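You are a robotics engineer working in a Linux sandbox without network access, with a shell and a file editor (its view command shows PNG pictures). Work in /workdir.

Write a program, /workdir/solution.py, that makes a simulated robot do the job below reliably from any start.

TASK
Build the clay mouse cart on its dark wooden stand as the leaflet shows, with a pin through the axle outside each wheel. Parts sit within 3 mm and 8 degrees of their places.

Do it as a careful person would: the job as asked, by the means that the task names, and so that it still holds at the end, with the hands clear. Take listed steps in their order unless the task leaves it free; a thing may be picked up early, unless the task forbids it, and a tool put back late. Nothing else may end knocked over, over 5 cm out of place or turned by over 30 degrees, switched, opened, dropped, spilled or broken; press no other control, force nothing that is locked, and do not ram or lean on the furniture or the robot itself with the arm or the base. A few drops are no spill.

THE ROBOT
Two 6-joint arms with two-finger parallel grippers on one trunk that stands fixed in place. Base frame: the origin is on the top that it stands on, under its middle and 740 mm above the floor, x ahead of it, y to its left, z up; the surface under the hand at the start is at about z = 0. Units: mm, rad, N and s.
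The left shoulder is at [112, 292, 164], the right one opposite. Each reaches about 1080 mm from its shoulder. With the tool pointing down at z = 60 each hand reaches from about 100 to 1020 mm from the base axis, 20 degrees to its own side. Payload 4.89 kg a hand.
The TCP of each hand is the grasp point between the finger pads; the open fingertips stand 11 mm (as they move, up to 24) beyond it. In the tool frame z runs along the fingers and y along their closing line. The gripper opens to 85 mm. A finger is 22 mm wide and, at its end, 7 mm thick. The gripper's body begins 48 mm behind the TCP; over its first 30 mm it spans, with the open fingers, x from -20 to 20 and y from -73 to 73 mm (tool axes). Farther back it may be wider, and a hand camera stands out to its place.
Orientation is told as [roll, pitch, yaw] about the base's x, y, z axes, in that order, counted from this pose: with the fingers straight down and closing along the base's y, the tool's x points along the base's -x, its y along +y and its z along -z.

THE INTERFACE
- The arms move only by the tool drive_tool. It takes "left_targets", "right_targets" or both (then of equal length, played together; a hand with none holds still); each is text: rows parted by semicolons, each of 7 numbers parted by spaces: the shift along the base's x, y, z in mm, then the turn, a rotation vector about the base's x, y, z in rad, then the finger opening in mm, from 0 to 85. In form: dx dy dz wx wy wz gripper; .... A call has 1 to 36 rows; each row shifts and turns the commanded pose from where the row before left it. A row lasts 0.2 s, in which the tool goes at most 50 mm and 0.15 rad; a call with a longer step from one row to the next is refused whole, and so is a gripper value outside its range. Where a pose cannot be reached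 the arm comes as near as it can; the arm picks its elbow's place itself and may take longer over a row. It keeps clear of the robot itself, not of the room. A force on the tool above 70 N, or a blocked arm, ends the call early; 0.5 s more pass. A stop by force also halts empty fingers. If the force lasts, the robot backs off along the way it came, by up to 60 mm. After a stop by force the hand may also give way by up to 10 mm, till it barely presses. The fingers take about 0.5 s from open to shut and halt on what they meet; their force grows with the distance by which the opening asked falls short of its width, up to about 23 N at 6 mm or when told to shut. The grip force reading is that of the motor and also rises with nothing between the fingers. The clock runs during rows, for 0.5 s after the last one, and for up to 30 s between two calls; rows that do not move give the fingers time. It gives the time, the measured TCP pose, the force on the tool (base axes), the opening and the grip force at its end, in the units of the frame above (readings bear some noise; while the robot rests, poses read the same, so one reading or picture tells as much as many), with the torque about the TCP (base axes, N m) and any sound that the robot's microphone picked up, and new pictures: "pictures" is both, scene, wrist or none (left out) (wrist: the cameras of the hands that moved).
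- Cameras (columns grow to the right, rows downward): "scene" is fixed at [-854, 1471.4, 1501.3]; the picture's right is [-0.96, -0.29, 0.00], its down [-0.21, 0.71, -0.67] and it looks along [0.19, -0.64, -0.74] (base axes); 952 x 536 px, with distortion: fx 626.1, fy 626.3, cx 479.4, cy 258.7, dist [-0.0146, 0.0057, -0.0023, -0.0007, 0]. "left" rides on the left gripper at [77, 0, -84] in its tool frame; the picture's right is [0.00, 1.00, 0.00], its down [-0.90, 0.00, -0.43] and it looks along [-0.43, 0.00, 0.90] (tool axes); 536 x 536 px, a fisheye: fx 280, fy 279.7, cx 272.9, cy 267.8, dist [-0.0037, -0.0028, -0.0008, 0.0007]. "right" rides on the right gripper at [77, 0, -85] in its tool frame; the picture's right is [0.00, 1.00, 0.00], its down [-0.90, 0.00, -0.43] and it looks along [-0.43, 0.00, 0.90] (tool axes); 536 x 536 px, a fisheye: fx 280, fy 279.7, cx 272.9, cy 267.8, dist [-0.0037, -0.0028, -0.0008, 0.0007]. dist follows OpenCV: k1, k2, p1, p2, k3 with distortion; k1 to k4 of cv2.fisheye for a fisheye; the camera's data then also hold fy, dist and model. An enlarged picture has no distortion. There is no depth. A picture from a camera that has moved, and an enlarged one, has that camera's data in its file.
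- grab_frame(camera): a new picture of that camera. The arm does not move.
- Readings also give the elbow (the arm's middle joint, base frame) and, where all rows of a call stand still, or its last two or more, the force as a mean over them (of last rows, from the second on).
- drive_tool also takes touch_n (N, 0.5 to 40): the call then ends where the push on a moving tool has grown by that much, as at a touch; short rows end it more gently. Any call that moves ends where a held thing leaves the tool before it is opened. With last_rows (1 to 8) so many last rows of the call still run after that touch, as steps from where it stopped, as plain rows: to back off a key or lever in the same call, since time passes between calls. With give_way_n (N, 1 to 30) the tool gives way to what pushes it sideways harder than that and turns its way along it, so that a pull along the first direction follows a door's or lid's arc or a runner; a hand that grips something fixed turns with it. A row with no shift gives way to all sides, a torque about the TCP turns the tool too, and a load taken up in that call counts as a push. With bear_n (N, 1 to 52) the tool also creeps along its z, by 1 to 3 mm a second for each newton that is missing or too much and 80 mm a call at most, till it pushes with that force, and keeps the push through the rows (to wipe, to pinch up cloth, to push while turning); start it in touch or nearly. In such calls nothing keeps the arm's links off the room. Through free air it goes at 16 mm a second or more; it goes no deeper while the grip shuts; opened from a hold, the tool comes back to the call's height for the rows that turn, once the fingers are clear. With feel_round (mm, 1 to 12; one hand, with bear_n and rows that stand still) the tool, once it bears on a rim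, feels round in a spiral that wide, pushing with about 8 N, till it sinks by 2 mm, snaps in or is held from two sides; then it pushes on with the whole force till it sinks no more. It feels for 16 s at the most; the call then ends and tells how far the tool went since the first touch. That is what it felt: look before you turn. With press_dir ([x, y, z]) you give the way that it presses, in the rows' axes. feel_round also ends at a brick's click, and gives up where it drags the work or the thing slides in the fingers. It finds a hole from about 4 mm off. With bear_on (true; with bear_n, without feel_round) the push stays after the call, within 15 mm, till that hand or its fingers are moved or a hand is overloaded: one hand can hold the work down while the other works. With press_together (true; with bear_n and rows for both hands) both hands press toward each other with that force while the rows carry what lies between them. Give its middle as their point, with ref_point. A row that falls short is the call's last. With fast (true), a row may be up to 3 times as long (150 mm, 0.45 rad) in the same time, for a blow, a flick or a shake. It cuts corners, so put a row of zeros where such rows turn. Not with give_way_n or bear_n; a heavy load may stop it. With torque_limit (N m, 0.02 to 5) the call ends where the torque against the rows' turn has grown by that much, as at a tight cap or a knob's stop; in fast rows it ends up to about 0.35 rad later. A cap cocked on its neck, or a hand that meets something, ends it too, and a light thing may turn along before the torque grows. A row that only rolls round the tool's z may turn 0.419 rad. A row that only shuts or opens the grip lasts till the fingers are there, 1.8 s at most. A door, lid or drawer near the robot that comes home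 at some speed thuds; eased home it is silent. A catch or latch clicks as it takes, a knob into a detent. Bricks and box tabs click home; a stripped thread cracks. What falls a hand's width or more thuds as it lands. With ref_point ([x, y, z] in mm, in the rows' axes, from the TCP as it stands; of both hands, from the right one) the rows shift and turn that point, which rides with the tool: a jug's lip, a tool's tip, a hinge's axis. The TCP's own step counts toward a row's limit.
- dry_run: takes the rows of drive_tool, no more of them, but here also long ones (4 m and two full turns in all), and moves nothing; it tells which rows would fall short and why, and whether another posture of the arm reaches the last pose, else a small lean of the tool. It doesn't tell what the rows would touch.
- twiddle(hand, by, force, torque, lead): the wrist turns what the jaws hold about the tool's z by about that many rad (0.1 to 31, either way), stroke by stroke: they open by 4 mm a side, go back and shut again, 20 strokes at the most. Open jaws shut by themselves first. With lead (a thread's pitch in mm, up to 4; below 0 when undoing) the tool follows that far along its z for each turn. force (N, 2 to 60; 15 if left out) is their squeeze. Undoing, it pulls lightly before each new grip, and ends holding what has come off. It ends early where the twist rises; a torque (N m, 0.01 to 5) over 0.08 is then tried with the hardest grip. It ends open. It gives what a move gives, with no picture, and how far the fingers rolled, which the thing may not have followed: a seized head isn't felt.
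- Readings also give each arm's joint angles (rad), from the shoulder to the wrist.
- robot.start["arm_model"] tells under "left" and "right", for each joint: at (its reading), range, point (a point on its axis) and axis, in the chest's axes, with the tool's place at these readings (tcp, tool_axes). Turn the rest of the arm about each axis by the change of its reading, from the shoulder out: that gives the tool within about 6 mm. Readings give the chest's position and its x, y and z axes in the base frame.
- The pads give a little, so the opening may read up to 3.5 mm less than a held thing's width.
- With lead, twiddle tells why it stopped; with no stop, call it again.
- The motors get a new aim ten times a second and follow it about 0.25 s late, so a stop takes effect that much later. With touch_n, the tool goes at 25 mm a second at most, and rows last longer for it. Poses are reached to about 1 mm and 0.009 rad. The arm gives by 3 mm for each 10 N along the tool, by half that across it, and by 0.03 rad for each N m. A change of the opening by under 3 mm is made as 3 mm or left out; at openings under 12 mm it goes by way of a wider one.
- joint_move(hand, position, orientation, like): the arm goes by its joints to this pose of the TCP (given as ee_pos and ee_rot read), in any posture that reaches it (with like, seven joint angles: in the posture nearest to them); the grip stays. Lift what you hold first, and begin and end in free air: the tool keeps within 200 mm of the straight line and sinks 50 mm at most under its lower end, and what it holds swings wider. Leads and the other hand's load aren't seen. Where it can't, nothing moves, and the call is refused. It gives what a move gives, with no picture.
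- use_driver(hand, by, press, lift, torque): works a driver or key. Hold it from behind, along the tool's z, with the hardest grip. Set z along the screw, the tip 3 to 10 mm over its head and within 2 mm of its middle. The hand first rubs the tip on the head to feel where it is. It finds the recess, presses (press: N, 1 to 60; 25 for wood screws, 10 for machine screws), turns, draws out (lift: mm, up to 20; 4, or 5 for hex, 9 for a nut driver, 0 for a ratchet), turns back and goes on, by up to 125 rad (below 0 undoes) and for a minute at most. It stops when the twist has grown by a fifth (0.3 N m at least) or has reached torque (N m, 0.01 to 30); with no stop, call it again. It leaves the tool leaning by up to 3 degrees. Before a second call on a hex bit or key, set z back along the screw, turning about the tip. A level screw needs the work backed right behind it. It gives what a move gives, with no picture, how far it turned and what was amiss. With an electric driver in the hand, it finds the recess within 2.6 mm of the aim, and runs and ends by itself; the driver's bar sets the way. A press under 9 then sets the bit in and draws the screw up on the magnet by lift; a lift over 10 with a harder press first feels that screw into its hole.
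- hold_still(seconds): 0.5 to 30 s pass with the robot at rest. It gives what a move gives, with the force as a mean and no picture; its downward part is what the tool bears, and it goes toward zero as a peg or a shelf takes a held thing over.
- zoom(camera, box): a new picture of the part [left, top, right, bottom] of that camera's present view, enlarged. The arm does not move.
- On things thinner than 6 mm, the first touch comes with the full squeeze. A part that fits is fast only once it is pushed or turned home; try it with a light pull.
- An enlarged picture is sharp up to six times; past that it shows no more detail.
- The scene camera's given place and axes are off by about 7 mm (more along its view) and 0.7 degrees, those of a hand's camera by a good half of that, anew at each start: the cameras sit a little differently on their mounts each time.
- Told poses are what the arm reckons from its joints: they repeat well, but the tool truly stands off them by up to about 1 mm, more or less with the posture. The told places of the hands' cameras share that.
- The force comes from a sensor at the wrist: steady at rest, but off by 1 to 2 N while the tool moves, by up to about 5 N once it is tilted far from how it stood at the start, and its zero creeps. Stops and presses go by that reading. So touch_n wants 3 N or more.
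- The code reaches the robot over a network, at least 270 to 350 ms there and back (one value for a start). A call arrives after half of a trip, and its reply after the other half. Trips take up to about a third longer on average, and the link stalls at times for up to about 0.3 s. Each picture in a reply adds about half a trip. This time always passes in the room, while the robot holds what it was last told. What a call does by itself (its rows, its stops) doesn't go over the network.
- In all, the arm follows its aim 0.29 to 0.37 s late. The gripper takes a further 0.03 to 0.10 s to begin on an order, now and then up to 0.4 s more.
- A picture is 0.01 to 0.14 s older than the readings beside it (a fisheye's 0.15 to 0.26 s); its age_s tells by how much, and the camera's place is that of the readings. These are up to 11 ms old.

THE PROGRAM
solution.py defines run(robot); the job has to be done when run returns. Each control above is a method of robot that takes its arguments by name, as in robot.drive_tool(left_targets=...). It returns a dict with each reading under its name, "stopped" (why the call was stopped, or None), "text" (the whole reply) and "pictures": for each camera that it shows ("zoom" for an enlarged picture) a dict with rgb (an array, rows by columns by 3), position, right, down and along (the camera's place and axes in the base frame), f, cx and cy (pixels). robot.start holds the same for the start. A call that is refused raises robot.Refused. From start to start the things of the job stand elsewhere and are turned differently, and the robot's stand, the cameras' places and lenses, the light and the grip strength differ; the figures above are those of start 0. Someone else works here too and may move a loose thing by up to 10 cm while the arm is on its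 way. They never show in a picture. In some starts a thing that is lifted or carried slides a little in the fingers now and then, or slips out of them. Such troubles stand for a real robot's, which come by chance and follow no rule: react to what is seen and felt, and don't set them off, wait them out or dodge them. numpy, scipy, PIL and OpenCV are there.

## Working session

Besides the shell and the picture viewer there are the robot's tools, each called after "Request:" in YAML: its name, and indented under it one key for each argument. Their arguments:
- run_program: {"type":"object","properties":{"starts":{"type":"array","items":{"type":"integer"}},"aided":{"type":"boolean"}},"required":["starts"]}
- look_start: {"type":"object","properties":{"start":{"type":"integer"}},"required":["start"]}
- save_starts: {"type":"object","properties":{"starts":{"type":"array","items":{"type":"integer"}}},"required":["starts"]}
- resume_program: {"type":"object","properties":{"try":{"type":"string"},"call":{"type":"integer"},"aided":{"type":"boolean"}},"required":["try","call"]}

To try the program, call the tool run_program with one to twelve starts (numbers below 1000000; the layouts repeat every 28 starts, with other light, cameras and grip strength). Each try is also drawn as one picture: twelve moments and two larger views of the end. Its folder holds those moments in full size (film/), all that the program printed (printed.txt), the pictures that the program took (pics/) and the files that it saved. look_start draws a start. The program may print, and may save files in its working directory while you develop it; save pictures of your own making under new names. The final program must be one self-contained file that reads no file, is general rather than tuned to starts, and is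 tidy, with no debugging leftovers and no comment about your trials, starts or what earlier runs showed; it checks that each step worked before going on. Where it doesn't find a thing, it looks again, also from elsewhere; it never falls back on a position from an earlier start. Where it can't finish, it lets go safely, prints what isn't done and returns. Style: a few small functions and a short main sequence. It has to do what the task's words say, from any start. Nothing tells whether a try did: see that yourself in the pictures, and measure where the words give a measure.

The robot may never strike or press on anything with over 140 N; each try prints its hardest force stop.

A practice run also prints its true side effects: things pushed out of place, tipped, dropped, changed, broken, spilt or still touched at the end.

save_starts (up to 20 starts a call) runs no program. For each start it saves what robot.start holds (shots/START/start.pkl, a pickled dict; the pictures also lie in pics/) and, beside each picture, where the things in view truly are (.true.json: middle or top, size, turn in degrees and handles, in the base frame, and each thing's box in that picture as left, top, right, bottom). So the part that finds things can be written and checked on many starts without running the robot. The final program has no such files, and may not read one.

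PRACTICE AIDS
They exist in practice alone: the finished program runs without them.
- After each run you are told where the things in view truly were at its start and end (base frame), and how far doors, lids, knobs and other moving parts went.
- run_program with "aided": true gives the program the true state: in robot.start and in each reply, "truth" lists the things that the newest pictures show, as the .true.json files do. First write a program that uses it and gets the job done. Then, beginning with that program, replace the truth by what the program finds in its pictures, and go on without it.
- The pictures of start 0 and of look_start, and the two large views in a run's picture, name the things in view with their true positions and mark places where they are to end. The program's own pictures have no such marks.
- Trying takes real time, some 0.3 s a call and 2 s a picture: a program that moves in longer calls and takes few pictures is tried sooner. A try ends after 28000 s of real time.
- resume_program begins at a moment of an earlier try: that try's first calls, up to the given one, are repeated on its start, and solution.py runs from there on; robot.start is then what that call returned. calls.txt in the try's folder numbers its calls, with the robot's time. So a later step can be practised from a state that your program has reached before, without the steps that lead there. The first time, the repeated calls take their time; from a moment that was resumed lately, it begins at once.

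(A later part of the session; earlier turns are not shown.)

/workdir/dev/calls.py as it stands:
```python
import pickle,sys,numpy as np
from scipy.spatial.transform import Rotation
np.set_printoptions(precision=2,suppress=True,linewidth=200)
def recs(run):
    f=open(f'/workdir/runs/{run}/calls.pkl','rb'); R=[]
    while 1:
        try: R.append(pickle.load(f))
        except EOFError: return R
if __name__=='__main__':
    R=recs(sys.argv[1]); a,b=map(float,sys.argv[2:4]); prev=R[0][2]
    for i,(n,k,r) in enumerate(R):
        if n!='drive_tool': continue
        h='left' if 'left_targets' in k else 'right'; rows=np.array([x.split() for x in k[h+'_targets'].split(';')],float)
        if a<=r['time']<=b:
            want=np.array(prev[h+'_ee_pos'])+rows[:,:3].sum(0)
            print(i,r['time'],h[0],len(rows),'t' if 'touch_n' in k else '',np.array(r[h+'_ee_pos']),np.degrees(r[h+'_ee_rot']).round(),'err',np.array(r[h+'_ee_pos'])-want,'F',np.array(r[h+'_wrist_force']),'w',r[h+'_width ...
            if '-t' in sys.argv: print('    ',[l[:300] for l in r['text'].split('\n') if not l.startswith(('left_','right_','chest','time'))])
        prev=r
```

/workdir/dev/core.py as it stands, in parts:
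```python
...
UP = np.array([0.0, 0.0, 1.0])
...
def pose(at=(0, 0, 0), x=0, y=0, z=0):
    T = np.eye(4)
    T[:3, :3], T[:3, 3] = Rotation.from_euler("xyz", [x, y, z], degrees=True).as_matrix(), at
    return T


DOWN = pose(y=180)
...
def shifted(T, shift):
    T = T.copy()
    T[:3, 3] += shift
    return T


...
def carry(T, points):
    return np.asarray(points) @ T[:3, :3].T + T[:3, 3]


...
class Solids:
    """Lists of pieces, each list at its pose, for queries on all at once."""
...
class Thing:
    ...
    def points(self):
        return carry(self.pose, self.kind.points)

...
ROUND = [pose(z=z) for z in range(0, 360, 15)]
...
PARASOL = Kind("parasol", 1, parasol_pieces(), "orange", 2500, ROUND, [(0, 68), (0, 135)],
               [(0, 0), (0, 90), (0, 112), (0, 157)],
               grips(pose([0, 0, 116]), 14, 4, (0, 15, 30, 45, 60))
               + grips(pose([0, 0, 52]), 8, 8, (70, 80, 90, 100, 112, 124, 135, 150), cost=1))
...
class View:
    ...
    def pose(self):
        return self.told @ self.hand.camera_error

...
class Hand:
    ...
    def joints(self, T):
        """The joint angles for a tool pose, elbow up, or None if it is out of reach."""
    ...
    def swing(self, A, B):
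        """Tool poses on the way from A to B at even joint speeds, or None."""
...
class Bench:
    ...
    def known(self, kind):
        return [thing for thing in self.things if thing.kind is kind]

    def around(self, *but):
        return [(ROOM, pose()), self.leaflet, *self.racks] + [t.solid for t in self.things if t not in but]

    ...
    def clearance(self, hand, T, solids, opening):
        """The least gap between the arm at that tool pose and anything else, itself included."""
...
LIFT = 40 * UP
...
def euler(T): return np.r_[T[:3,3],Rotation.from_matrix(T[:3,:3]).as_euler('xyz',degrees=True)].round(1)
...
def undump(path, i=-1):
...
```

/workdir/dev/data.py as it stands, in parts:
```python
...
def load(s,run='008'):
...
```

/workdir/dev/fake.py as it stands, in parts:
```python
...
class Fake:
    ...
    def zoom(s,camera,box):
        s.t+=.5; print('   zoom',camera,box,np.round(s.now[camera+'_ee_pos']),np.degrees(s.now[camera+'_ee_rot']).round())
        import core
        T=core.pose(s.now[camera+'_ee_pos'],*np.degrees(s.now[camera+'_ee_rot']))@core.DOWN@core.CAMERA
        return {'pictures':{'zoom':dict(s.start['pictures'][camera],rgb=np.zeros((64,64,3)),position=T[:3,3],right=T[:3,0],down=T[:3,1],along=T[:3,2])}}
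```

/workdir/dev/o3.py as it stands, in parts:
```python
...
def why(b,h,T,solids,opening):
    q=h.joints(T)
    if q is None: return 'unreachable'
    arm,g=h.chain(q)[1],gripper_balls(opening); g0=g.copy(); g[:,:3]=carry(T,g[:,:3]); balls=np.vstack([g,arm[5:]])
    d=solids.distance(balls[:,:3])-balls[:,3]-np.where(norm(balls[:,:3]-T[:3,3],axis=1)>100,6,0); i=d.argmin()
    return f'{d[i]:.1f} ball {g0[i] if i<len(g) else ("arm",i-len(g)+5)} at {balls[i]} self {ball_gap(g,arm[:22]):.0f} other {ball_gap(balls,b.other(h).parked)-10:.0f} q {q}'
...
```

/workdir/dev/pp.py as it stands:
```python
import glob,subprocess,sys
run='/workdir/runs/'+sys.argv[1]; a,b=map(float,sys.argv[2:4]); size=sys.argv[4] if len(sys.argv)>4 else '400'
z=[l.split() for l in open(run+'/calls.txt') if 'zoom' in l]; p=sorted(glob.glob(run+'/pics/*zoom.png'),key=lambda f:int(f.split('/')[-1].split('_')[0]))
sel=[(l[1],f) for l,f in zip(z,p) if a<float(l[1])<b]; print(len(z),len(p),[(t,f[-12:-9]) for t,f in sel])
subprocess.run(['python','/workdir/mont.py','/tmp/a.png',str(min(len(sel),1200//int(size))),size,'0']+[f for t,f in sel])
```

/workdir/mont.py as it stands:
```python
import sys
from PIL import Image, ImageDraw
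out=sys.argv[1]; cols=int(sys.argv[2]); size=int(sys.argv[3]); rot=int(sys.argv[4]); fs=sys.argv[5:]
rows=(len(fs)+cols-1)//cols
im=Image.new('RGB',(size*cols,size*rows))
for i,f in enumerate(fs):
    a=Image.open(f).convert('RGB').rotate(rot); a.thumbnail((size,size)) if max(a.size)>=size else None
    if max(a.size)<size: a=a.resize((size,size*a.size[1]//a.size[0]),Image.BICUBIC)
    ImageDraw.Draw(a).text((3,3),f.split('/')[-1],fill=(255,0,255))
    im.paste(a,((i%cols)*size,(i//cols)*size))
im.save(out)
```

View /tmp/a.png

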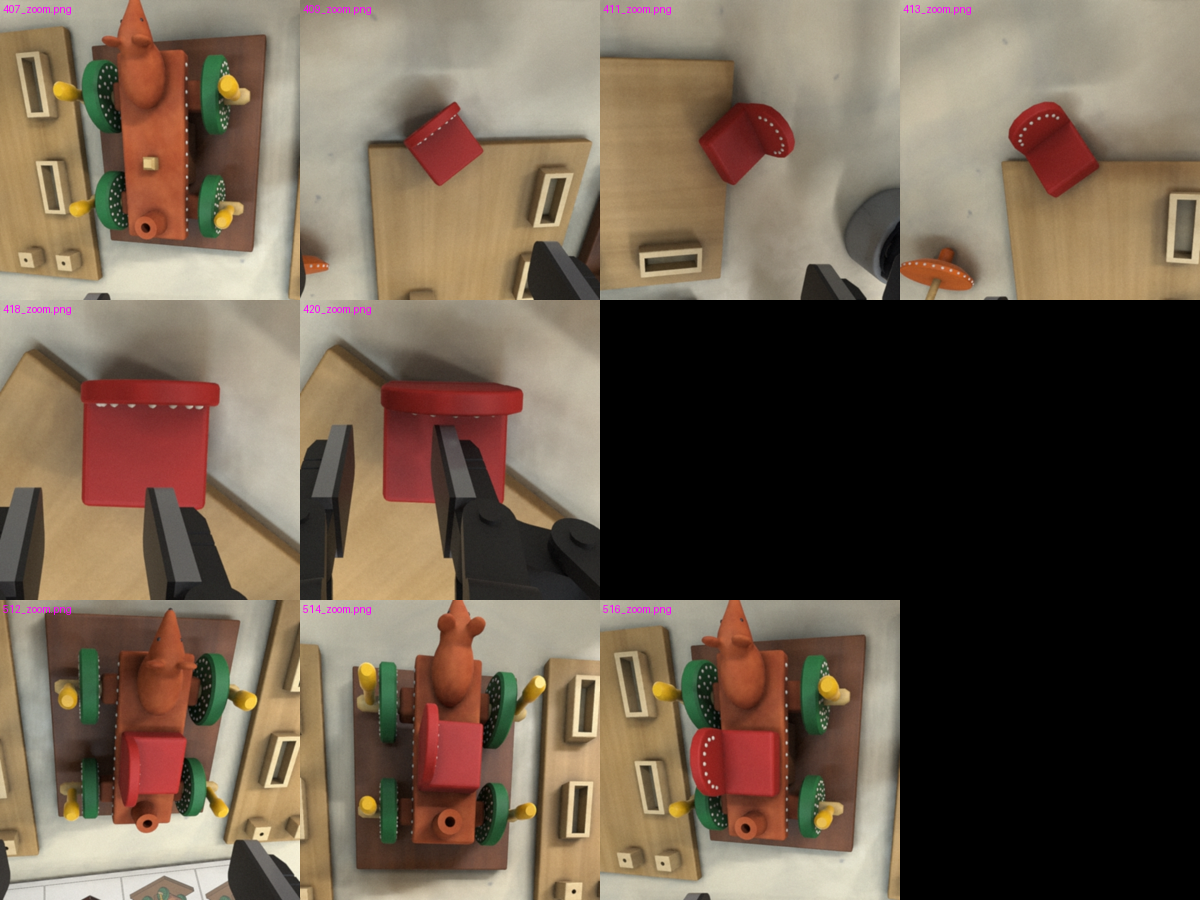

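```bash
cd /workdir; for s in 31 32 40 46; do echo "== $s"; grep -B6 'SETBACK the body has moved' runs/012_start$s/log.txt | grep -E 'mount|track body|miss|SETB' | cut -c1-150 | head -9; done; echo == 54; grep -m1 -B42 'SETBACK the body has moved' runs/012_start54/log.txt | grep -E 'pick|mount|track body|miss|SETB|load' | cut -c1-150 | awk '!/load/ || !(n++%2)'
```

```text
== 31
  track body [ 368.3  108.5   60.8   -0.5    0.9 -173.6] by [ 0.65 -0.78  0.49] 0.81
  miss [24.02  0.37] [ 3.6  2.  -2.3] None
  track body [ 368.3  109.3   60.3   -0.2    0.2 -174.4] by [0.66 0.05 0.04] 0.53
SETBACK the body has moved [0, ('None', 968.3), ('None', 818.5)]
== 32
mount parasol [ 364.2  172.4  126.  -133.4   89.7  -74.8] 20 5.6 849.4
  track body [295.2 158.9  60.6   0.2   0.3 178.5] by [-0.26 -0.37  0.03] 0.58
SETBACK the body has moved [0, ('None', 29.8), ('None', 857.6)]
== 40
mount parasol [ 439.5  116.7  126.8  138.5   89.8 -148.6] 20 6.8 1100.6
  track body [374.7 103.4  61.5   0.1  -0.1 177.9] by [ 0.03 -0.1   0.01] 0.17
SETBACK the body has moved [1, ('None', 1043.5), ('None', 1108.3)]
mount parasol [ 439.5  115.5  126.2 -178.5   89.6 -105.9] 20 9.8 1114.2
  track body [374.5 102.5  60.9   0.2  -0.1 177.7] by [-0. -0. -0.] 0.0
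SETBACK the body has moved [2, ('None', 1134.1), ('None', 1139.2)]
mount parasol [ 439.3  115.5  126.4  173.9   89.7 -113.4] 20 12.8 1145.2
  track body [374.5 102.5  61.    0.1  -0.1 177.7] by [ 0.12 -0.09  0.  ] 0.23
SETBACK the body has moved [3, ('None', 1164.4), ('None', 1169.5)]
== 46
  track body [ 316.6  167.8   61.4   -0.1    0.2 -173.9] by [-0.78 -0.7   0.33] 0.82
  miss [17.03  0.09] [ 0.5 -0.3 -1.5] None
  track body [ 316.8  167.7   61.2   -0.     0.1 -174.3] by [-0.6  -0.79  0.06] 0.61
SETBACK the body has moved [0, ('None', 29.4), ('None', 825.1)]
  track body [ 316.8  167.6   61.4   -0.1    0.4 -174.2] by [-0.42 -1.44  0.34] 0.83
  miss [8.15 0.85] [ 0.6  1.1 -0.1] None
  track body [ 316.7  167.7   61.2   -0.1    0.2 -174.4] by [-0.48 -1.38  0.12] 0.59
SETBACK the body has moved [1, ('None', 847.4), ('None', 869.4)]
== 54
  load [-0.  -0.1 -0.1  0.  -0.2  0.2] 0.86 57.5
  miss [5.42 0.1 ] [ 1.5  0.3 -3.6] None
  load [-0.  -0.1 -0.1  0.  -0.2  0.2] 0.84 57.5
  miss [0.54 0.37] [ 0.7  0.7 -3.9] None
  track body [ 333.3  148.1   61.4    0.1    0.  -176.9] by [ 0.3  -0.16 -0.98] 0.91
pick wheel left [360.6   1.5  82.1  -0.4  -2.2  -2.5] 14 34 195.3
  load [ 0.  -0.2 -0.1 -0.4  0.2 -0.1] 1.0 14.0
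mount rear left wheel [382.1 101.6  93.8  -0.5  -0.4   3. ] 20 5.0 213.6
  load [ 0.  -0.2  0.  -0.4  0.1 -0.1] 1.0 14.0
  track body [ 333.   148.    61.5    0.1    0.1 -176.9] by [-0.29 -0.01  0.04] 0.96
  miss [48.27 40.21] [-0.4  0.  -0.7] None
  load [ 0.5 -0.3  1.  -0.1 -0.3 -0.1] 0.97 14.0
  track body [ 333.1  148.3   61.5    0.1    0.1 -176.8] by [-0.23  0.23  0.06] 0.93
  miss [41.08  1.68] [-0.7 -0.9 -0.5] None
  load [ 0.5 -0.3  1.  -0.1 -0.3 -0.1] 0.97 14.0
  track body [ 333.   148.3   61.5    0.1    0.1 -176.8] by [-0.28  0.27  0.08] 0.95
  miss [39.19  0.07] [-0.7 -0.2  0.3] None
  load [ 0.5 -0.3  1.  -0.2 -0.2 -0.1] 0.97 14.0
  track body [ 333.2  148.7   61.5    0.1    0.1 -176.2] by [-0.15  0.67  0.05] 0.99
  miss [32.19  0.31] [ 0.  -2.2  0.7] None
  load [ 0.6 -0.3  1.  -0.  -0.3 -0.1] 0.97 14.0
  track body [ 333.1  148.    61.4    0.1    0.  -176.8] by [-0.18 -0.06 -0.02] 0.54
SETBACK the body has moved [0, ('None', 29.9), ('None', 238.4)]
```

```bash
cd /workdir; sed -n '/^pick parasol/,$p' runs/012_start54/log.txt | grep -E '^pick|^mount|^aside|miss|SETB|STOP|load|track (body|parasol)' | cut -c1-130 | awk '/load/{n++; if(n%2==0) next} {print}' | head -120 | sed -E 's/ +/ /g'
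```

```text
pick parasol right [305.5 -56.1 77. 7.2 -44.8 104.5] 8 28 258.7
 track parasol [291.5 -9.3 102. 171.8 44.6 93. ] by [ 0.06 0.46 -0.12] 0.83
 track parasol [291.2 -8.9 102. 171.7 44.3 92.7] by [-0.28 0.41 0.08] 0.81
 load [ 0.2 0. 0.1 0. 0.2 -0.2] 0.83 7.6
aside True 1 [ 300.6 -280.6 2.6 51.1 53.4 -168. ] [ 273.7 -247.3 38.2 -15.1 22.2 -45.2] 838.7
 load [ 0.3 0.1 0.2 -0. 0.2 -0.3] 0.93 7.6
 track parasol [ 300.5 -280.4 4. 53.7 54.5 -163.5] by [-0.24 0.14 1.36] 0.19
pick throne left [ 295. -115.9 68.8 2.2 -19.6 -124.6] 8 28 907.1
 load [-0. 0. 0.1 0.3 -0. -0.4] 0.97 8.1
mount throne [360. 159.7 129.6 0.5 -20.1 -85.7] 28 4.1 927.3
 load [-0. 0.1 0. 0.2 0.1 -0.5] 0.97 8.1
 track body [ 331.2 152.3 62.1 0.2 0. -175.3] by [-0.57 0.17 0.42] 0.87
 miss [65.16 0.45] [-0.9 -0.3 0.8] None
 load [-0. 0.1 0.1 0.3 0.1 -0.4] 0.98 8.1
 track body [ 331.8 152.3 61.9 0.1 0.3 -175.7] by [0.07 0.17 0.18] 0.75
 miss [16.88 0.56] [-0.9 -0.1 -0.1] None
 load [-0. 0.1 0.2 0.4 0. -0.3] 0.97 8.1
 track body [ 331.3 152.6 62.1 0.2 0.2 -175.5] by [-0.46 0.49 0.41] 0.84
 miss [16.2 0.63] [-0.8 0.4 0.3] None
 load [-0.1 0.1 0.2 0.4 0. -0.3] 0.98 8.1
 track body [ 331.5 152.5 62. 0.1 0.2 -175.6] by [-0.29 0.45 0.29] 0.77
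 miss [17.01 0.55] [-0.4 0.5 0.3] None
 load [-0. 0.1 0.2 0.4 -0. -0.3] 0.97 8.1
 track body [ 331.4 152.7 62. 0.1 0.2 -175.5] by [-0.36 0.57 0.33] 0.78
 miss [16.96 0.32] [-0.9 0.2 0.8] None
 load [-0.1 0. 0.2 0.3 -0.1 -0.3] 0.97 8.1
 track body [ 331.3 152.4 62. 0.1 0.2 -175.5] by [-0.52 0.28 0.37] 0.8
 miss [8.41 0.35] [-0.4 -0.7 0.5] None
 load [ 0.1 0.1 0.1 0.3 -0.2 -0.2] 0.88 8.1
 track body [ 331.5 152.6 62.1 0.2 0.2 -175.3] by [-0.33 0.48 0.47] 0.85
 miss [0.46 0.61] [-1.1 -2.6 1.8] None
 track body [ 331.9 152.4 61.3 0.1 0. -175.1] by [ 0.45 -0.17 -0.82] 0.84
 track parasol [ 303.4 -279.2 2.2 -27.3 67.4 119.6] by [-0.02 0.26 0.7 ] 0.84
pick parasol left [ 204.9 -214.1 59.6 19.5 22.7 163.5] 14 34 973.2
 track parasol [ 302.4 -280.3 1.7 -26.7 67.1 120.2] by [-0.94 -1.12 -0.44] 0.96
 track parasol [ 302.4 -280.2 1.7 -26.7 67.1 120.3] by [-0.08 0.1 -0.04] 0.94
STOPPED stopped in row 7 (left hand): the held thing left the tool; the commanded pose is now the measured one 1019.1
SETBACK the parasol did not come along [2, ('None', 1000.4), ('stopped in row 7 (left hand): the held thing left the tool; ', 1019
 track parasol [ 301.6 -284.7 1.8 -4.4 69.2 157.1] by [-0.5 0.04 -0.28] 0.84
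pick parasol left [ 196.6 -245.7 62.6 12.6 8.6 168.5] 14 34 1028.7
 track parasol [ 300.6 -285.5 1.8 -4.2 69.3 157.4] by [-1.04 -0.86 -0.07] 0.92
 track parasol [ 300.6 -285.6 1.7 -3.5 69.2 158. ] by [ 0.02 -0.09 -0.05] 0.9
 load [ 0. -0.1 0.1 0.2 0.2 -0.3] 0.95 14.0
mount parasol [ 399.1 173.6 200. 0.9 -59.9 -115.9] 34 3.3 1086.7
 load [-0.3 -0.1 0. 0.2 -0.8 -0.4] 0.75 13.5
 track body [ 331.2 153.2 61.7 0. -0.2 -175.2] by [-0.7 0.82 0.34] 0.69
 miss [62.27 7.01] [-2. -0.5 0.1] None
 load [ 0.1 0.1 -0. -0.1 0.1 -0.2] 0.94 13.5
 track body [ 331.7 153.3 61.9 0.1 0.2 -175.1] by [-0.21 0.88 0.55] 0.82
 miss [23.35 1.28] [-1.8 -1.1 0.1] None
 load [ 0.3 0.1 0. -0.1 0.2 -0.1] 0.92 13.5
 track body [ 331.9 153.3 61.9 0.2 0.2 -175.1] by [-0.05 0.95 0.54] 0.81
 miss [24.19 0.12] [-1.9 -0.6 0.2] None
 load [-0.4 0.1 -0.3 0.1 0.6 -0.1] 0.68 13.5
 track body [ 331.7 153.3 61.6 0.2 -0.1 -175.2] by [-0.23 0.89 0.27] 0.77
 miss [16.09 1.2 ] [-2.2 -0.4 -0.1] None
 load [-1.6 0. -0.1 0.1 0.9 -0. ] 0.86 13.5
 track body [ 331.2 153. 61.5 0.1 -0.3 -175.2] by [-0.66 0.56 0.23] 0.72
 miss [15.56 1.58] [-2.5 -0.8 0.7] STOP
 load [ 0. 0.1 -0. -0.1 -0. -0.2] 0.94 13.5
 track body [ 331.7 153.5 61.8 0.2 0.2 -175.1] by [-0.22 1.09 0.5 ] 0.83
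 miss [21.97 2.17] [-2.6 -1.2 -0.6] None
 load [ 0.1 0.1 0. -0.1 -0. -0.1] 0.92 13.5
 track body [ 331.9 153.4 61.9 0.2 0.2 -175.2] by [0.02 0.99 0.61] 0.82
 miss [24.19 0.98] [-1.8 -0.7 0.1] None
 load [ 0.2 0. -0. 0. 0.2 -0. ] 0.92 13.5
 track body [ 331.7 153.1 61.9 0.2 0.2 -175.2] by [-0.22 0.74 0.58] 0.84
 miss [24.75 1.15] [-1.2 -0.8 0. ] None
 load [-0. 0.1 -0. -0.1 -0. -0.1] 0.91 13.5
 track body [ 331.4 152.8 61.6 0.1 -0.2 -175.2] by [-0.53 0.38 0.26] 0.71
 miss [24.67 1.16] [-1.9 -1.3 0. ] None
 load [ 0.2 0. 0. -0. 0.1 -0.1] 0.93 13.5
 track body [ 331. 153.1 61.5 0.1 -0.3 -175.2] by [-0.86 0.68 0.22] 0.73
 miss [24.47 1.18] [-2.2 -0.3 0. ] None
 load [-0.3 0.1 -0.3 0.1 0.6 -0.1] 0.68 13.5
 track body [ 331.2 153. 61.5 0.1 -0.3 -175.2] by [-0.69 0.61 0.23] 0.75
 miss [15.61 0.87] [-1.5 -0.6 -0.4] None
 load [-0.2 0.1 -0.4 0.1 0.7 -0.1] 0.66 13.5
 track body [ 331.4 153.1 61.5 0.1 -0.3 -175.2] by [-0.52 0.66 0.21] 0.78
 miss [14.46 1.1 ] [-1.6 -0.4 0.5] STOP
 load [ 0.1 0.1 -0. -0.1 0. -0.1] 0.95 13.5
 track body [ 331.6 153.4 61.9 0.2 0.2 -175.1] by [-0.26 0.97 0.55] 0.78
 miss [22.3 2.05] [-2.4 -1.1 0.5] None
 load [ 0.1 0.1 -0. -0.1 -0. -0.1] 0.9 13.5
 track body [ 331.4 153.2 61.5 0.2 -0.2 -175.2] by [-0.45 0.78 0.23] 0.76
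 miss [23.59 0.92] [-1.9 -0.9 -0.2] None
 load [ 0.1 0.1 -0. -0.1 -0. -0.1] 0.92 13.5
 track body [ 331.3 153.1 61.5 0.1 -0.3 -175.2] by [-0.6 0.7 0.2] 0.77
 miss [22.97 1.57] [-2.6 -0.8 0.1] None
 load [ 0.1 0.1 0. -0.1 -0. -0.1] 0.93 13.5
 track body [ 331.7 153.4 61.8 0.2 0.1 -175.2] by [-0.16 0.97 0.45] 0.8
 miss [22.52 0.9 ] [-1.7 -0.1 0. ] None
 load [ 0.1 0.1 0. -0.1 -0. -0.1] 0.91 13.5
 track body [ 331.3 153.2 61.6 0.2 -0.1 -175.2] by [-0.59 0.81 0.3 ] 0.77
 miss [23.87 1.62] [-1.8 -0.3 -0.1] None
 load [-0.3 0.1 -0.3 0. 0.6 -0.1] 0.7 13.5
 track body [ 331.5 153.1 61.5 0.2 -0.3 -175.1] by [-0.39 0.72 0.16] 0.72
 miss [15.79 2.76] [-2.2 -0.6 0.1] None
 load [ 0.1 0.1 -0. -0.1 -0.1 -0.1] 0.94 13.5
 track body [ 331.7 153.2 61.9 0.1 0.2 -175.2] by [-0.16 0.85 0.59] 0.8
 miss [23.62 2.6 ] [-2.2 0. 0.8] None
 load [ 0. 0.1 -0. -0.1 0. -0.1] 0.92 13.5
 track body [ 331.9 153.5 61.8 0.2 0.2 -175.2] by [-0.03 1.09 0.52] 0.81
 miss [25.31 0.82] [-1.8 -0.2 -0.2] None
 load [ 0.1 0.1 -0. -0.1 -0. -0.1] 0.93 13.5
 track body [ 331.3 153.2 61.6 0.2 -0.3 -175.2] by [-0.56 0.77 0.24] 0.72
 miss [26.39 1.16] [-1.8 0. 0.1] None
 load [ 0. -0. -0. 0. 0. 0.] 0.94 13.5
 track body [ 331.6 153.2 61.8 0.2 0.1 -175.2] by [-0.26 0.84 0.51] 0.81
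 miss [24.58 1.15] [-3. -0.4 -0.1] None
 load [ 0.2 0.1 0. -0.1 -0.1 -0.1] 0.93 13.5
 track body [ 331.8 153.4 61.9 0.2 0.2 -175.1] by [-0.15 1. 0.54] 0.82
 miss [24.92 0.74] [-1.9 -0.1 -0.2] None
 load [-0.3 0.1 -0.3 0.1 0.6 -0.1] 0.68 13.5
 track body [ 331.5 153.1 61.6 0.2 -0.1 -175.2] by [-0.41 0.69 0.32] 0.75
 miss [15.66 1.55] [-2.1 -0.3 0.4] None
 load [-1.7 0. -0.1 0.1 0.7 -0. ] 0.87 13.5
 track body [ 331.8 153. 61.6 0.2 -0.2 -175.3] by [-0.13 0.64 0.29] 0.75
 miss [15.47 1.22] [-2. -0.6 0.9] STOP
SETBACK the parasol would not go on [3, ('None', 1064.5), ('None', 1182.7)]
```

```bash
cd /workdir; python dev/calls.py 012_start54 1095 1150 -j | cut -c1-190 | sed -E 's/ +/ /g'; python dev/pp.py 012_start54 1098 1118 400
```

```text
501 1100.5 l 6 t [398.5 173.7 272. ] [ 1. -60. -116.] err [-0.62 0.01 -0.33] F [-2. -0.5 0.1] w 13.5 [-0.18 -0.08 0. 1.97 1.11 0.79 -2.53]
503 1104.8 l 12 t [405. 187.3 232.3] [ -1. -63. -114.] err [ 0.15 -0.2 -0. ] F [-1.8 -1.1 0.1] w 13.5 [-0.23 0. 0. 2.02 1.13 0.79 -2.62]
505 1107.8 l 6 t [404.1 187.6 233. ] [ 1. -63. -116.] err [-0.18 -0.02 -0.38] F [-1.9 -0.6 0.2] w 13.5 [-0.23 -0.01 0. 2.02 1.13 0.79 -2.62]
507 1111.0 l 7 t [404. 187.6 224.2] [ 1. -63. -116.] err [-0.11 0.01 0.09] F [-2.2 -0.4 -0.1] w 13.5 [-0.23 0.01 0. 2.04 1.16 0.79 -2.62]
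509 1113.5 l 12 t [404.2 187.9 222.2] [ 1. -63. -116.] err [ 0.19 0.32 13.69] F [-2.5 -0.8 0.7] w 13.5 stopped in row 4 [-0.23 0.01 0. 2.04 1.17 0.79 -2.63]
511 1116.1 l 4 [404.3 187.8 230.5] [ 1. -63. -116.] err [ 0.11 -0.11 -0.44] F [-1.7 -0.7 -0.6] w 13.5 [-0.23 -0. 0. 2.03 1.14 0.79 -2.62]
512 1118.3 l 6 t [405.4 187.4 230.6] [ 0. -64. -115.] err [-0.13 -0.18 0.25] F [-2.6 -1.2 -0.6] w 13.5 [-0.23 0.01 0. 2.02 1.13 0.78 -2.63]
514 1121.4 l 7 t [404.3 187.8 233.1] [ 1. -63. -116.] err [-0.04 0.04 -0.39] F [-1.8 -0.7 0.1] w 13.5 [-0.23 -0. 0. 2.02 1.13 0.79 -2.63]
516 1124.4 l 6 t [404.1 187.6 233.8] [ 1. -63. -116.] err [-0.2 -0.08 0.33] F [-1.2 -0.8 0. ] w 13.5 [-0.23 -0. 0. 2.02 1.13 0.8 -2.63]
518 1127.4 l 6 t [404.2 187.8 232.6] [ 2. -63. -116.] err [ 0.07 0.43 -0.57] F [-1.9 -1.3 0. ] w 13.5 [-0.23 -0.01 0. 2.03 1.15 0.79 -2.62]
520 1130.5 l 6 t [405.2 186.7 232.5] [ 1. -63. -116.] err [ 0.28 -0.65 0.43] F [-2.2 -0.3 0. ] w 13.5 [-0.23 0. 0. 2.02 1.13 0.79 -2.63]
522 1134.2 l 8 t [405.3 186.9 223.1] [ 1. -63. -116.] err [ 0.09 0.21 -0.23] F [-1.5 -0.6 -0.4] w 13.5 [-0.23 0.01 0. 2.04 1.16 0.79 -2.63]
524 1136.5 l 12 t [405.2 186.8 222.3] [ 1. -64. -116.] err [-0.11 -0.08 14.41] F [-1.6 -0.4 0.5] w 13.5 stopped in row 3 [-0.23 0.02 0. 2.04 1.16 0.79 -2.63]
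526 1139.5 l 5 [405.1 187. 232. ] [ 1. -63. -116.] err [-0.09 0.18 -0.14] F [-2. -0.5 -0.4] w 13.5 [-0.23 0. 0. 2.02 1.13 0.79 -2.63]
527 1141.7 l 6 t [405.5 187.6 230.7] [ -1. -64. -114.] err [-0. 0.24 0.28] F [-2.4 -1.1 0.5] w 13.5 [-0.23 0.01 0. 2.02 1.12 0.79 -2.63]
529 1144.6 l 6 t [404.3 187.8 231.8] [ 2. -63. -117.] err [-0.12 -0.39 -0.39] F [-1.9 -0.9 -0.2] w 13.5 [-0.23 -0.01 0. 2.03 1.14 0.79 -2.63]
531 1147.7 l 6 t [405.5 188.6 230.9] [ -0. -63. -115.] err [ 0.24 0.56 -0.41] F [-2.6 -0.8 0.1] w 13.5 [-0.23 0. 0. 2.02 1.14 0.79 -2.62]
329 329 [('1100.8', '556'), ('1105.1', '558'), ('1108.1', '560'), ('1111.3', '562'), ('1113.8', '564')]
```

View /tmp/a.png

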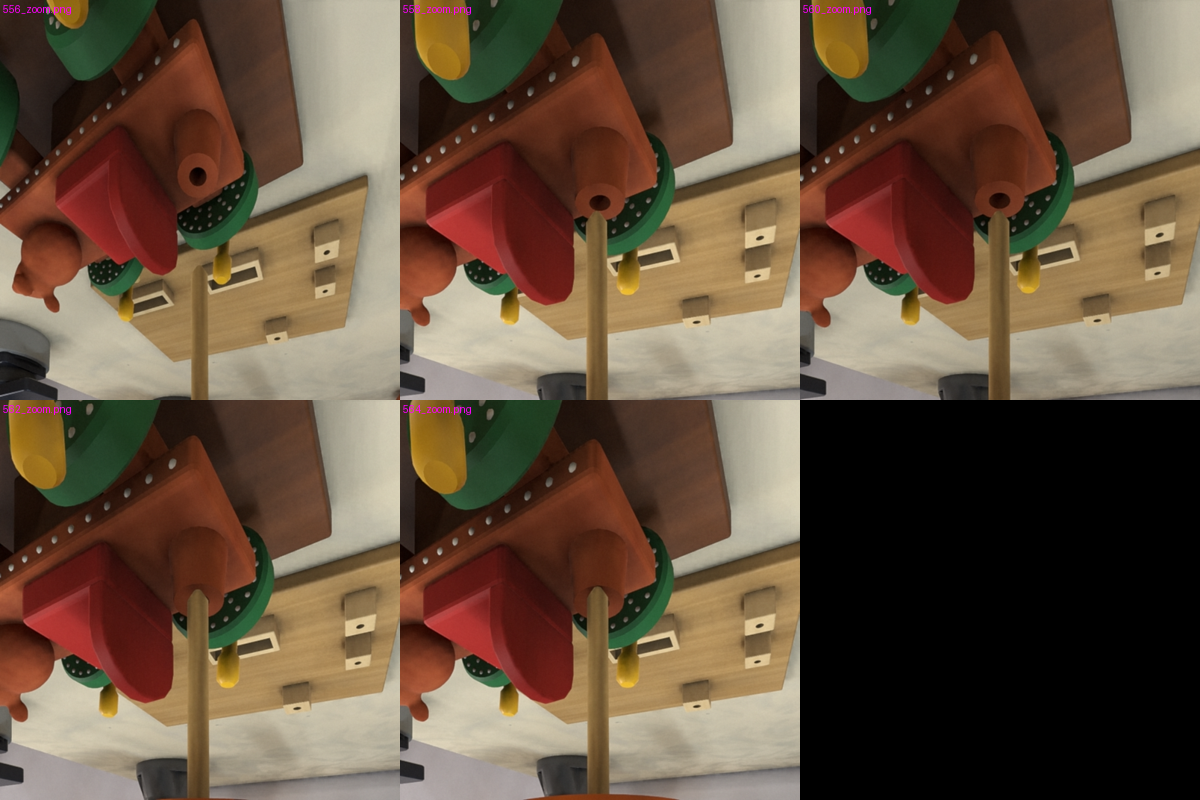

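```bash
cd /workdir; python - <<'E'
import glob,subprocess
def pics(run,a,b):
    run='runs/'+run; z=[l.split() for l in open(run+'/calls.txt') if 'zoom' in l]; p=sorted(glob.glob(run+'/pics/*zoom.png'),key=lambda f:int(f.split('/')[-1].split('_')[0]))
    return [f for l,f in zip(z,p) if a<float(l[1])<b]
sel=pics('012_start54',230,239.5)[-2:]+pics('012_start40',1100,1109.5)[-1:]+pics('012_start32',850,858.5)[-1:]+pics('012_start31',960,969)[-1:]+pics('012_start46',820,826)[-1:]
subprocess.run(['python','mont.py','/tmp/a.png','3','400','0']+sel)
E
python dev/calls.py 012_start54 228 275 | cut -c1-190 | sed -E 's/ +/ /g'; grep -A22 -m1 'SETBACK the body has moved' runs/012_start54/log.txt | grep -vE 'load|seen' | cut -c1-120
```

```text
98 230.9 l 7 t [384.2 71.1 95.3] [-0. -0. 3.] err [ 0.07 -0.38 0.41] F [ 0. -2.2 0.7] w 14.0 
100 235.0 l 23 t [382.8 85.4 95.7] [-0. -0. 3.] err [ 0.33 -17.45 0.45] F [0.4 0.6 1.3] w 14.0 stopped in row 13 
102 238.4 l 9 [384.8 62.8 95.2] [-0. 0. 3.] err [ 0.74 0.55 -0.53] F [-0.5 0.2 -0.3] w 14.0 
103 243.7 l 21 [400. 619.5 330. ] [0. 0. 0.] err [-0. -0.5 0. ] F [ 0.1 -0.5 -0.1] w 14.0 
104 247.3 r 13 [321.1 104.8 232.6] [ 6. -2. 0.] err [-0.17 0.24 -0.58] F [ 0.2 -0.2 -0.5] w 85.3 
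106 249.9 r 6 [470.6 105.5 210.2] [ 6. 19. 2.] err [ 0.48 -0.37 0.22] F [-0.2 0.4 -0.5] w 85.3 
108 252.6 r 6 [396.3 233.8 221.8] [-12. 8. -2.] err [-0.42 -0.05 0.12] F [-0.3 -0.2 0.7] w 85.3 
110 258.7 r 18 [ 399.7 -259.4 330.1] [ 0. 0. -0.] err [-0.17 0.66 0.06] F [ 0. 0.1 -0.1] w 85.3 
111 264.6 l 24 [383.4 60.6 205.7] [ -0. 0. -176.] err [-0.52 0.85 0.41] F [ 0.4 0.7 -0.1] w 14.0 
112 268.6 l 4 t [384.2 59.1 134.5] [ -0. 0. -176.] err [ 0.38 -0.75 0.08] F [ 0.2 -0.4 -0.3] w 14.0 
114 272.7 l 12 t [382.8 67.7 94.3] [ -0. 0. -176.] err [ 0. 0.4 -0.43] F [-0.7 -0.1 -0.3] w 14.0 
SETBACK the body has moved [0, ('None', 29.9), ('None', 238.4)]
  track stand [ 331.6  153.5    2.2   -0.1    0.1 -176.2] by [-1.53  5.33 -0.26] 0.97
  track pin [429.3 304.   13.8   1.1  -0.2 -30. ] by [-0.01  1.96  1.01] 0.94
  track body [ 331.5  153.5   61.2   -0.1    0.  -175.6] by [-1.67  5.52 -0.22] 0.93
mount rear left wheel [ 380.2  107.3   94.5   -0.1    0.2 -175.7] 20 4.9 243.7
  track body [ 330.5  152.    61.2   -0.     0.1 -175.6] by [-0.97 -1.56  0.05] 0.93
  miss [47.77 39.78] [ 0.2 -0.4 -0.3] None
  track body [ 330.6  152.1   61.3   -0.     0.1 -175.9] by [-0.81 -1.4   0.08] 0.97
  miss [39.41  2.21] [-0.7 -0.1 -0.3] None
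  track body [ 330.6  152.4   61.3   -0.     0.1 -175.8] by [-0.84 -1.14  0.08] 0.96
  miss [39.42  0.53] [-0.6 -0.9 -0.7] None
  track body [ 330.6  152.4   61.2   -0.     0.1 -175.9] by [-0.83 -1.15  0.07] 0.96
  miss [40.2   0.71] [-0.7 -0.6 -0.9] None
```

View /tmp/a.png

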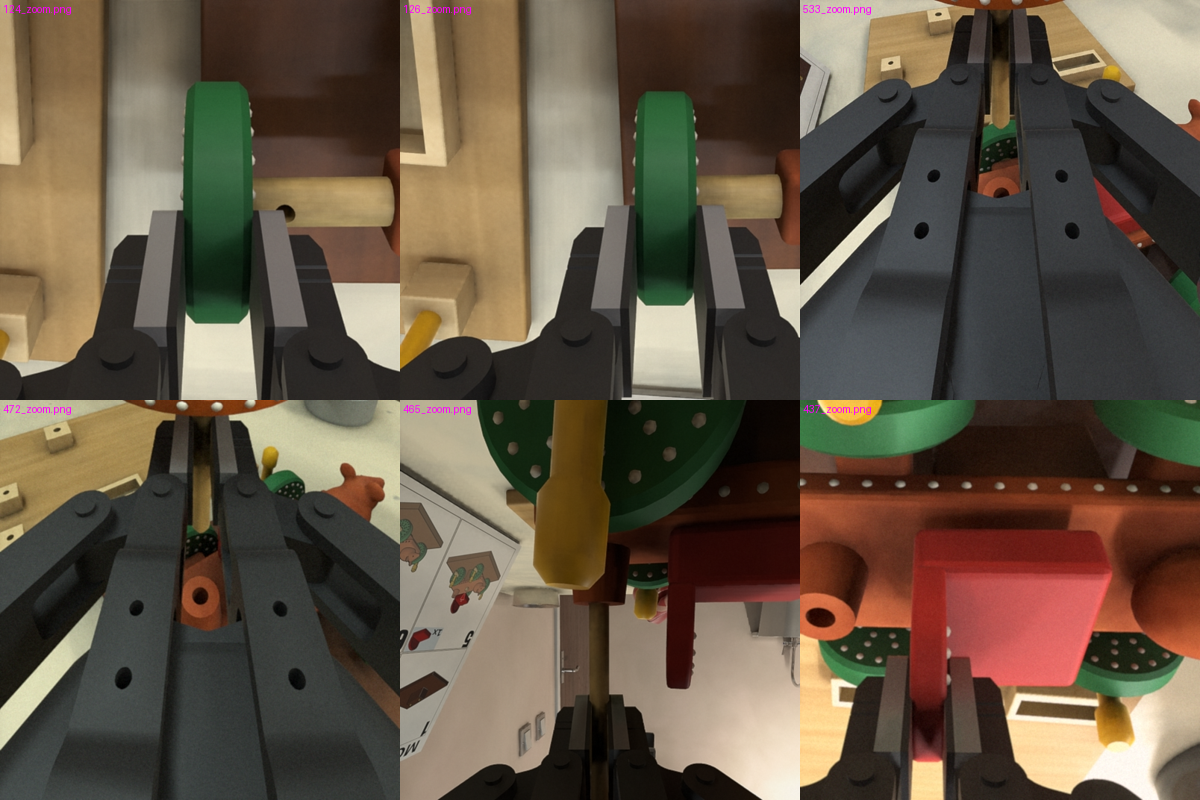

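```bash
cd /workdir/dev; export OMP_NUM_THREADS=1 OPENBLAS_NUM_THREADS=1; sed -n '/^aside/,$p' ../runs/012_start35/log.txt | grep -E '^(aside|pick|mount|plan|SETB|END|  aside)' | cut -c1-140 | head -9; cat > o7.py <<'E'
from o3 import *
import time
b=undump('../runs/012_start35/dumps.pkl',5); h=b.left
print([(x.name,euler(x.pose@DOWN),x.load is not None) for x in b.hands])
s=Solids(b.around()); G=b.tried[-1]; print(euler(G@DOWN), h.joints(G), h.joints(h.pose))
b=undump('../runs/012_start37/dumps.pkl',0); p=b.known(PARASOL)[0]; print(euler(p.pose),b.leaflet[1][:3,3])
s=Solids(b.around()+[(b.boards,pose())]); so=Solids(b.around(p)+[(b.boards,pose())])
for h in b.hands:
  for i,g in enumerate(PARASOL.grips):
    r=[(min(b.clearance(h,p.pose@tw@g.pose,s,g.width+8),b.clearance(h,shifted(p.pose@tw@g.pose,LIFT),so,8)),k) for k,tw in enumerate(ROUND)]; c,k=max(r)
    if c>-8: print(h.name,i,round(c,1),euler(p.pose@ROUND[k]@g.pose@DOWN),why(b,h,p.pose@ROUND[k]@g.pose,s,g.width+8)[:75])
E
python o7.py
```

```text
aside True 4 [ 467.5 -240.     2.6  -51.1   53.4  123. ] [ 428.  -240.3   36.    -0.    31.5   -0.2] 1020.4
plan parasol [ 475.2 -239.7    1.5  -45.7   60.4  135.2] 25 26 4.5
pick parasol left [ 356.4 -241.1   57.3   36.8   16.3 -148.2] 14 34 963.7
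mount parasol [ 388.3  166.7  203.6    0.5  -45.3 -121.7] 34 2.2 1103.9
SETBACK there is no way for the left hand [5, ('None', 1083.3), ('None', 1103.9)]
SETBACK there is no way for the left hand [6, ('None', 1083.3), ('None', 1103.9)]
SETBACK there is no way for the left hand [7, ('None', 1083.3), ('None', 1103.9)]
SETBACK there is no way for the left hand [8, ('None', 1083.3), ('None', 1103.9)]
SETBACK there is no way for the left hand [9, ('None', 1083.3), ('None', 1103.9)]
[('right', array([ 399.7, -260.1,  330.3,    0.1,   -0.3,   -0. ]), False), ('left', array([ 355.5, -241.8,   96.3,   36.7,   15.5, -148.4]), True)]
[ 388.3  166.7  203.6    0.5  -45.3 -121.7] [ 0.07 -0.08  2.08  1.48  0.95 -2.36] [-1.04  0.59  1.82  3.07  1.8  -1.72]
[393.4 -85.8  14.6 -65.3  58.7 -62.4] [501.2  122.47   0.  ]
right 9 -5.1 [514.6 -85.7  54.1  45.3   8.6  27.4] -5.1 ball [ -7.5  -14.2    9.24   3.5 ] at [520.55 -86.5   36.55   3.5 ] se
right 10 -1.2 [ 448.2  -91.2   37.6  -44.7   -1.6 -159.6] -1.2 ball [ 4.   18.   14.95  3.5 ] at [452.14 -92.16  14.25   3.5 ] self 2
right 11 0.3 [447.3 -88.1  40.1  30.4   4.7  16.3] 0.3 ball [ -7.5  -11.2   20.95   3.5 ] at [452.36 -85.67  15.83   3.5 ] sel
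right 12 -1.5 [ 445.4  -92.    37.5  -44.9    5.5 -166.7] -1.5 ball [-4.   18.   14.95  3.5 ] at [444.26 -94.55  13.96   3.5 ] self 1
right 13 0.4 [444.5 -88.8  40.1  30.3  -4.   11.2] 0.4 ball [  7.5  -11.2   20.95   3.5 ] at [438.61 -89.04  15.92   3.5 ] sel
right 14 -0.5 [ 440.9  -85.3   41.4  -16.1   12.6 -173.9] -0.5 ball [  4.   -18.    14.95   3.5 ] at [444.55 -63.4   33.1    3.5 ] se
right 15 -0.5 [440.9 -85.3  41.4  16.1 -12.6   6.1] -0.5 ball [-4.   18.   14.95  3.5 ] at [444.55 -63.4   33.1    3.5 ] self 1
right 16 -0.1 [ 438.2  -85.6   40.5  -17.    22.2 -176.9] -0.1 ball [  4.   -18.    14.95   3.5 ] at [444.11 -63.63  33.65   3.5 ] se
right 17 -0.1 [438.2 -85.6  40.5  17.  -22.2   3.1] -0.1 ball [-4.   18.   14.95  3.5 ] at [444.11 -63.63  33.65   3.5 ] self 1
right 18 -0.3 [435.1 -85.6  38.9 -18.9  33.6 178.9] -0.3 ball [-7.5  11.2  20.95  3.5 ] at [441.78 -89.55  15.23   3.5 ] self 1
right 19 -0.3 [435.1 -85.6  38.9  18.9 -33.6  -1.1] -0.3 ball [  7.5  -11.2   20.95   3.5 ] at [441.78 -89.55  15.23   3.5 ] se
right 20 -0.8 [432.5 -85.5  36.7 -22.4  44.8 173.5] -0.8 ball [-7.5  11.2  20.95  3.5 ] at [443.47 -89.1   14.68   3.5 ] self 1
right 21 -0.8 [432.5 -85.5  36.7  22.4 -44.8  -6.5] -0.8 ball [  7.5  -11.2   20.95   3.5 ] at [443.47 -89.1   14.68   3.5 ] se
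right 22 -3.6 [ 430.   -82.1   34.8   -2.    57.6 -175.3] -3.6 ball [   0.    0. -125.   42.] at [325.32 -94.97 101.78  42.  ] self 7
left 10 -2.1 [ 446.   -80.5   42.3   -1.1   -7.4 -173.5] -2.1 ball [  4.   -18.    14.95   3.5 ] at [446.01 -62.11  27.26   3.5 ] se
left 11 -2.1 [446.  -80.5  42.3   1.1   7.4   6.5] -2.1 ball [-4.   18.   14.95  3.5 ] at [446.01 -62.11  27.26   3.5 ] self 2
left 12 -2.0 [ 443.2  -80.8   42.4   -1.     2.6 -173.7] -2.0 ball [  4.   -18.    14.95   3.5 ] at [445.78 -62.15  27.96   3.5 ] se
left 13 -2.0 [443.2 -80.8  42.4   1.   -2.6   6.3] -2.0 ball [-4.   18.   14.95  3.5 ] at [445.78 -62.15  27.96   3.5 ] self 1
left 14 -1.8 [ 440.3  -81.1   42.    -1.1   12.6 -173.9] -1.8 ball [  4.   -18.    14.95   3.5 ] at [445.43 -62.2   28.62   3.5 ] se
left 15 -1.8 [440.3 -81.1  42.    1.1 -12.6   6.1] -1.8 ball [-4.   18.   14.95  3.5 ] at [445.43 -62.2   28.62   3.5 ] self 1
left 16 -1.7 [ 437.6  -81.4   41.1   -1.1   22.6 -174.1] -1.7 ball [  4.   -18.    14.95   3.5 ] at [444.96 -62.26  29.2    3.5 ] se
left 17 -1.7 [437.6 -81.4  41.1   1.1 -22.6   5.9] -1.7 ball [-4.   18.   14.95  3.5 ] at [444.96 -62.26  29.2    3.5 ] self 1
left 18 -0.3 [435.1 -85.6  38.9 -18.9  33.6 178.9] -0.3 ball [-7.5  11.2  20.95  3.5 ] at [441.78 -89.55  15.23   3.5 ] self 1
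left 19 -0.3 [435.1 -85.6  38.9  18.9 -33.6  -1.1] -0.3 ball [  7.5  -11.2   20.95   3.5 ] at [441.78 -89.55  15.23   3.5 ] se
left 20 -0.8 [432.5 -85.5  36.7 -22.4  44.8 173.5] -0.8 ball [-7.5  11.2  20.95  3.5 ] at [443.47 -89.1   14.68   3.5 ] self 1
left 21 -0.8 [432.5 -85.5  36.7  22.4 -44.8  -6.5] -0.8 ball [  7.5  -11.2   20.95   3.5 ] at [443.47 -89.1   14.68   3.5 ] se
```

```bash
cd /workdir/dev; export OMP_NUM_THREADS=1 OPENBLAS_NUM_THREADS=1; cat > o7.py <<'E'
from o3 import *
b=undump('../runs/012_start35/dumps.pkl',5); h=b.left
s=Solids(b.around()); held=h.load.points[::4]
for dz in (0,20,40,80,120,200):
    T=shifted(h.pose,dz*UP); print(dz,why(b,h,T,s,14),carry(T,held)[:,2].min())
T=shifted(h.pose,100*UP)
for U in h.swing(T,h.home)[::2]: print(euler(U@DOWN),why(b,h,U,s,14)[:120])
E
python o7.py | sed 's/np.int64//; s/  */ /g'
```

```text
0 32.9 ball ('arm', (15)) at [ 50.53 138.93 516.19 60. ] self 163 other 50 q [-1.04 0.59 1.82 3.07 1.8 -1.72] 37.095290305187014
20 43.9 ball ('arm', (15)) at [ 44.12 149.9 524.44 60. ] self 166 other 40 q [-1.04 0.56 1.82 3.03 1.8 -1.72] 57.095290305187014
40 54.3 ball [ 4. -17. 14.98 3.5 ] at [ 361.4 -232.65 116.03 3.5 ] self 168 other 32 q [-1.04 0.52 1.8 2.98 1.8 -1.72] 77.095290305187
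80 75.0 ball ('arm', (15)) at [ 25.96 180.97 544.57 60. ] self 173 other 15 q [-1.04 0.46 1.78 2.89 1.8 -1.72] 117.095290305187
120 93.5 ball ('arm', (15)) at [ 15.16 199.45 554.48 60. ] self 177 other -21 q [-1.04 0.41 1.74 2.8 1.8 -1.72] 157.095290305187
200 102.2 ball ('arm', (19)) at [190.18 183.39 513.11 42. ] self 185 other -70 q [-1.04 0.32 1.63 2.6 1.8 -1.72] 237.095290305187
[ 390.6 -217.3 201.8 35.8 14.3 -144.1] 90.0 ball ('arm', (15)) at [ 29.66 195.97 553.89 60. ] self 177 other -19 q [-0.98 0.41 1.76 2.8 1.79 -1.
[ 454.3 -162.6 212.6 33.9 11.9 -135.5] 101.8 ball ('arm', (15)) at [ 45.56 207.78 561.34 60. ] self 181 other -7 q [-0.86 0.36 1.77 2.72 1.78 -1.
[ 508.7 -101. 223.1 31.8 9.7 -126.6] 104.4 ball [ 7.5 10.2 20.98 3.5 ] at [ 530.19 -105.2 212.09 3.5 ] self 185 other 27 q [-0.73 0.32 1.77 2.64 
[ 553.1 -34.4 233.3 29.7 7.7 -117.7] 67.1 ball [ 7.5 10.2 20.98 3.5 ] at [574.46 -35.22 221.26 3.5 ] self 188 other 80 q [-0.61 0.27 1.78 2.56 1.75 
[ 587.1 35.7 243.2 27.5 5.8 -108.5] 38.9 ball [ 7.5 10.2 20.98 3.5 ] at [607.72 38.12 230.17 3.5 ] self 191 other 142 q [-0.48 0.22 1.79 2.47 1.73
[610.5 107.5 252.8 25.3 4.1 -99.2] 20.1 ball [ 7.5 10.2 20.98 3.5 ] at [629.85 113.01 238.8 3.5 ] self 193 other 208 q [-0.36 0.18 1.79 2.39 1.72
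[623.5 179.4 262.2 22.9 2.6 -89.8] 10.7 ball [ 7.5 10.2 20.98 3.5 ] at [640.99 187.71 247.14 3.5 ] self 195 other 274 q [-0.24 0.13 1.8 2.31 1.7 
[626.3 249.9 271.1 20.4 1.3 -80.2] 8.7 ball [-7.5 10.2 20.98 3.5 ] at [644.15 245.74 254.86 3.5 ] self 197 other 338 q [-0.11 0.08 1.81 2.23 1.69 
[619.7 317.3 279.8 17.9 0.3 -70.4] 14.9 ball [-7.5 10.2 20.98 3.5 ] at [637.39 315.75 262.9 3.5 ] self 198 other 393 q [ 0.01 0.04 1.81 2.14 1.67
[604.4 380.5 288. 15.4 -0.6 -60.6] 28.9 ball [-7.5 10.2 20.98 3.5 ] at [621.62 381.33 270.59 3.5 ] self 199 other 439 q [ 0.14 -0.01 1.82 2.06 1.66
[581.7 438.1 296. 12.8 -1.1 -50.7] 61.6 ball [ -7.5 -10.2 20.98 3.5 ] at [582.6 428.6 273.42 3.5 ] self 200 other 444 q [ 0.26 -0.06 1.83 1.98 
[552.6 489.4 303.5 10.2 -1.4 -40.6] 80.0 ball ('arm', (5)) at [111.54 291.99 164. 52. ] self 200 other 441 q [ 0.38 -0.1 1.83 1.9 1.63 -1.0
[518.4 533.5 310.7 7.5 -1.5 -30.5] 80.0 ball ('arm', (5)) at [126.97 299.34 164. 52. ] self 200 other 435 q [ 0.51 -0.15 1.84 1.82 1.62 -1.0
[480.7 570.1 317.5 5. -1.3 -20.4] 80.0 ball ('arm', (5)) at [141.36 308.54 164. 52. ] self 199 other 429 q [ 0.63 -0.2 1.85 1.73 1.6 -0.9
[440.7 598.9 324. 2.4 -0.8 -10.2] 80.0 ball ('arm', (5)) at [154.51 319.45 164. 52. ] self 192 other 422 q [ 0.75 -0.24 1.85 1.65 1.59 -0.9
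[400. 620. 330. -0. -0. 0.] 80.0 ball ('arm', (5)) at [166.21 331.9 164. 52. ] self 184 other 416 q [ 0.88 -0.29 1.86 1.57 1.57 -0.8
```

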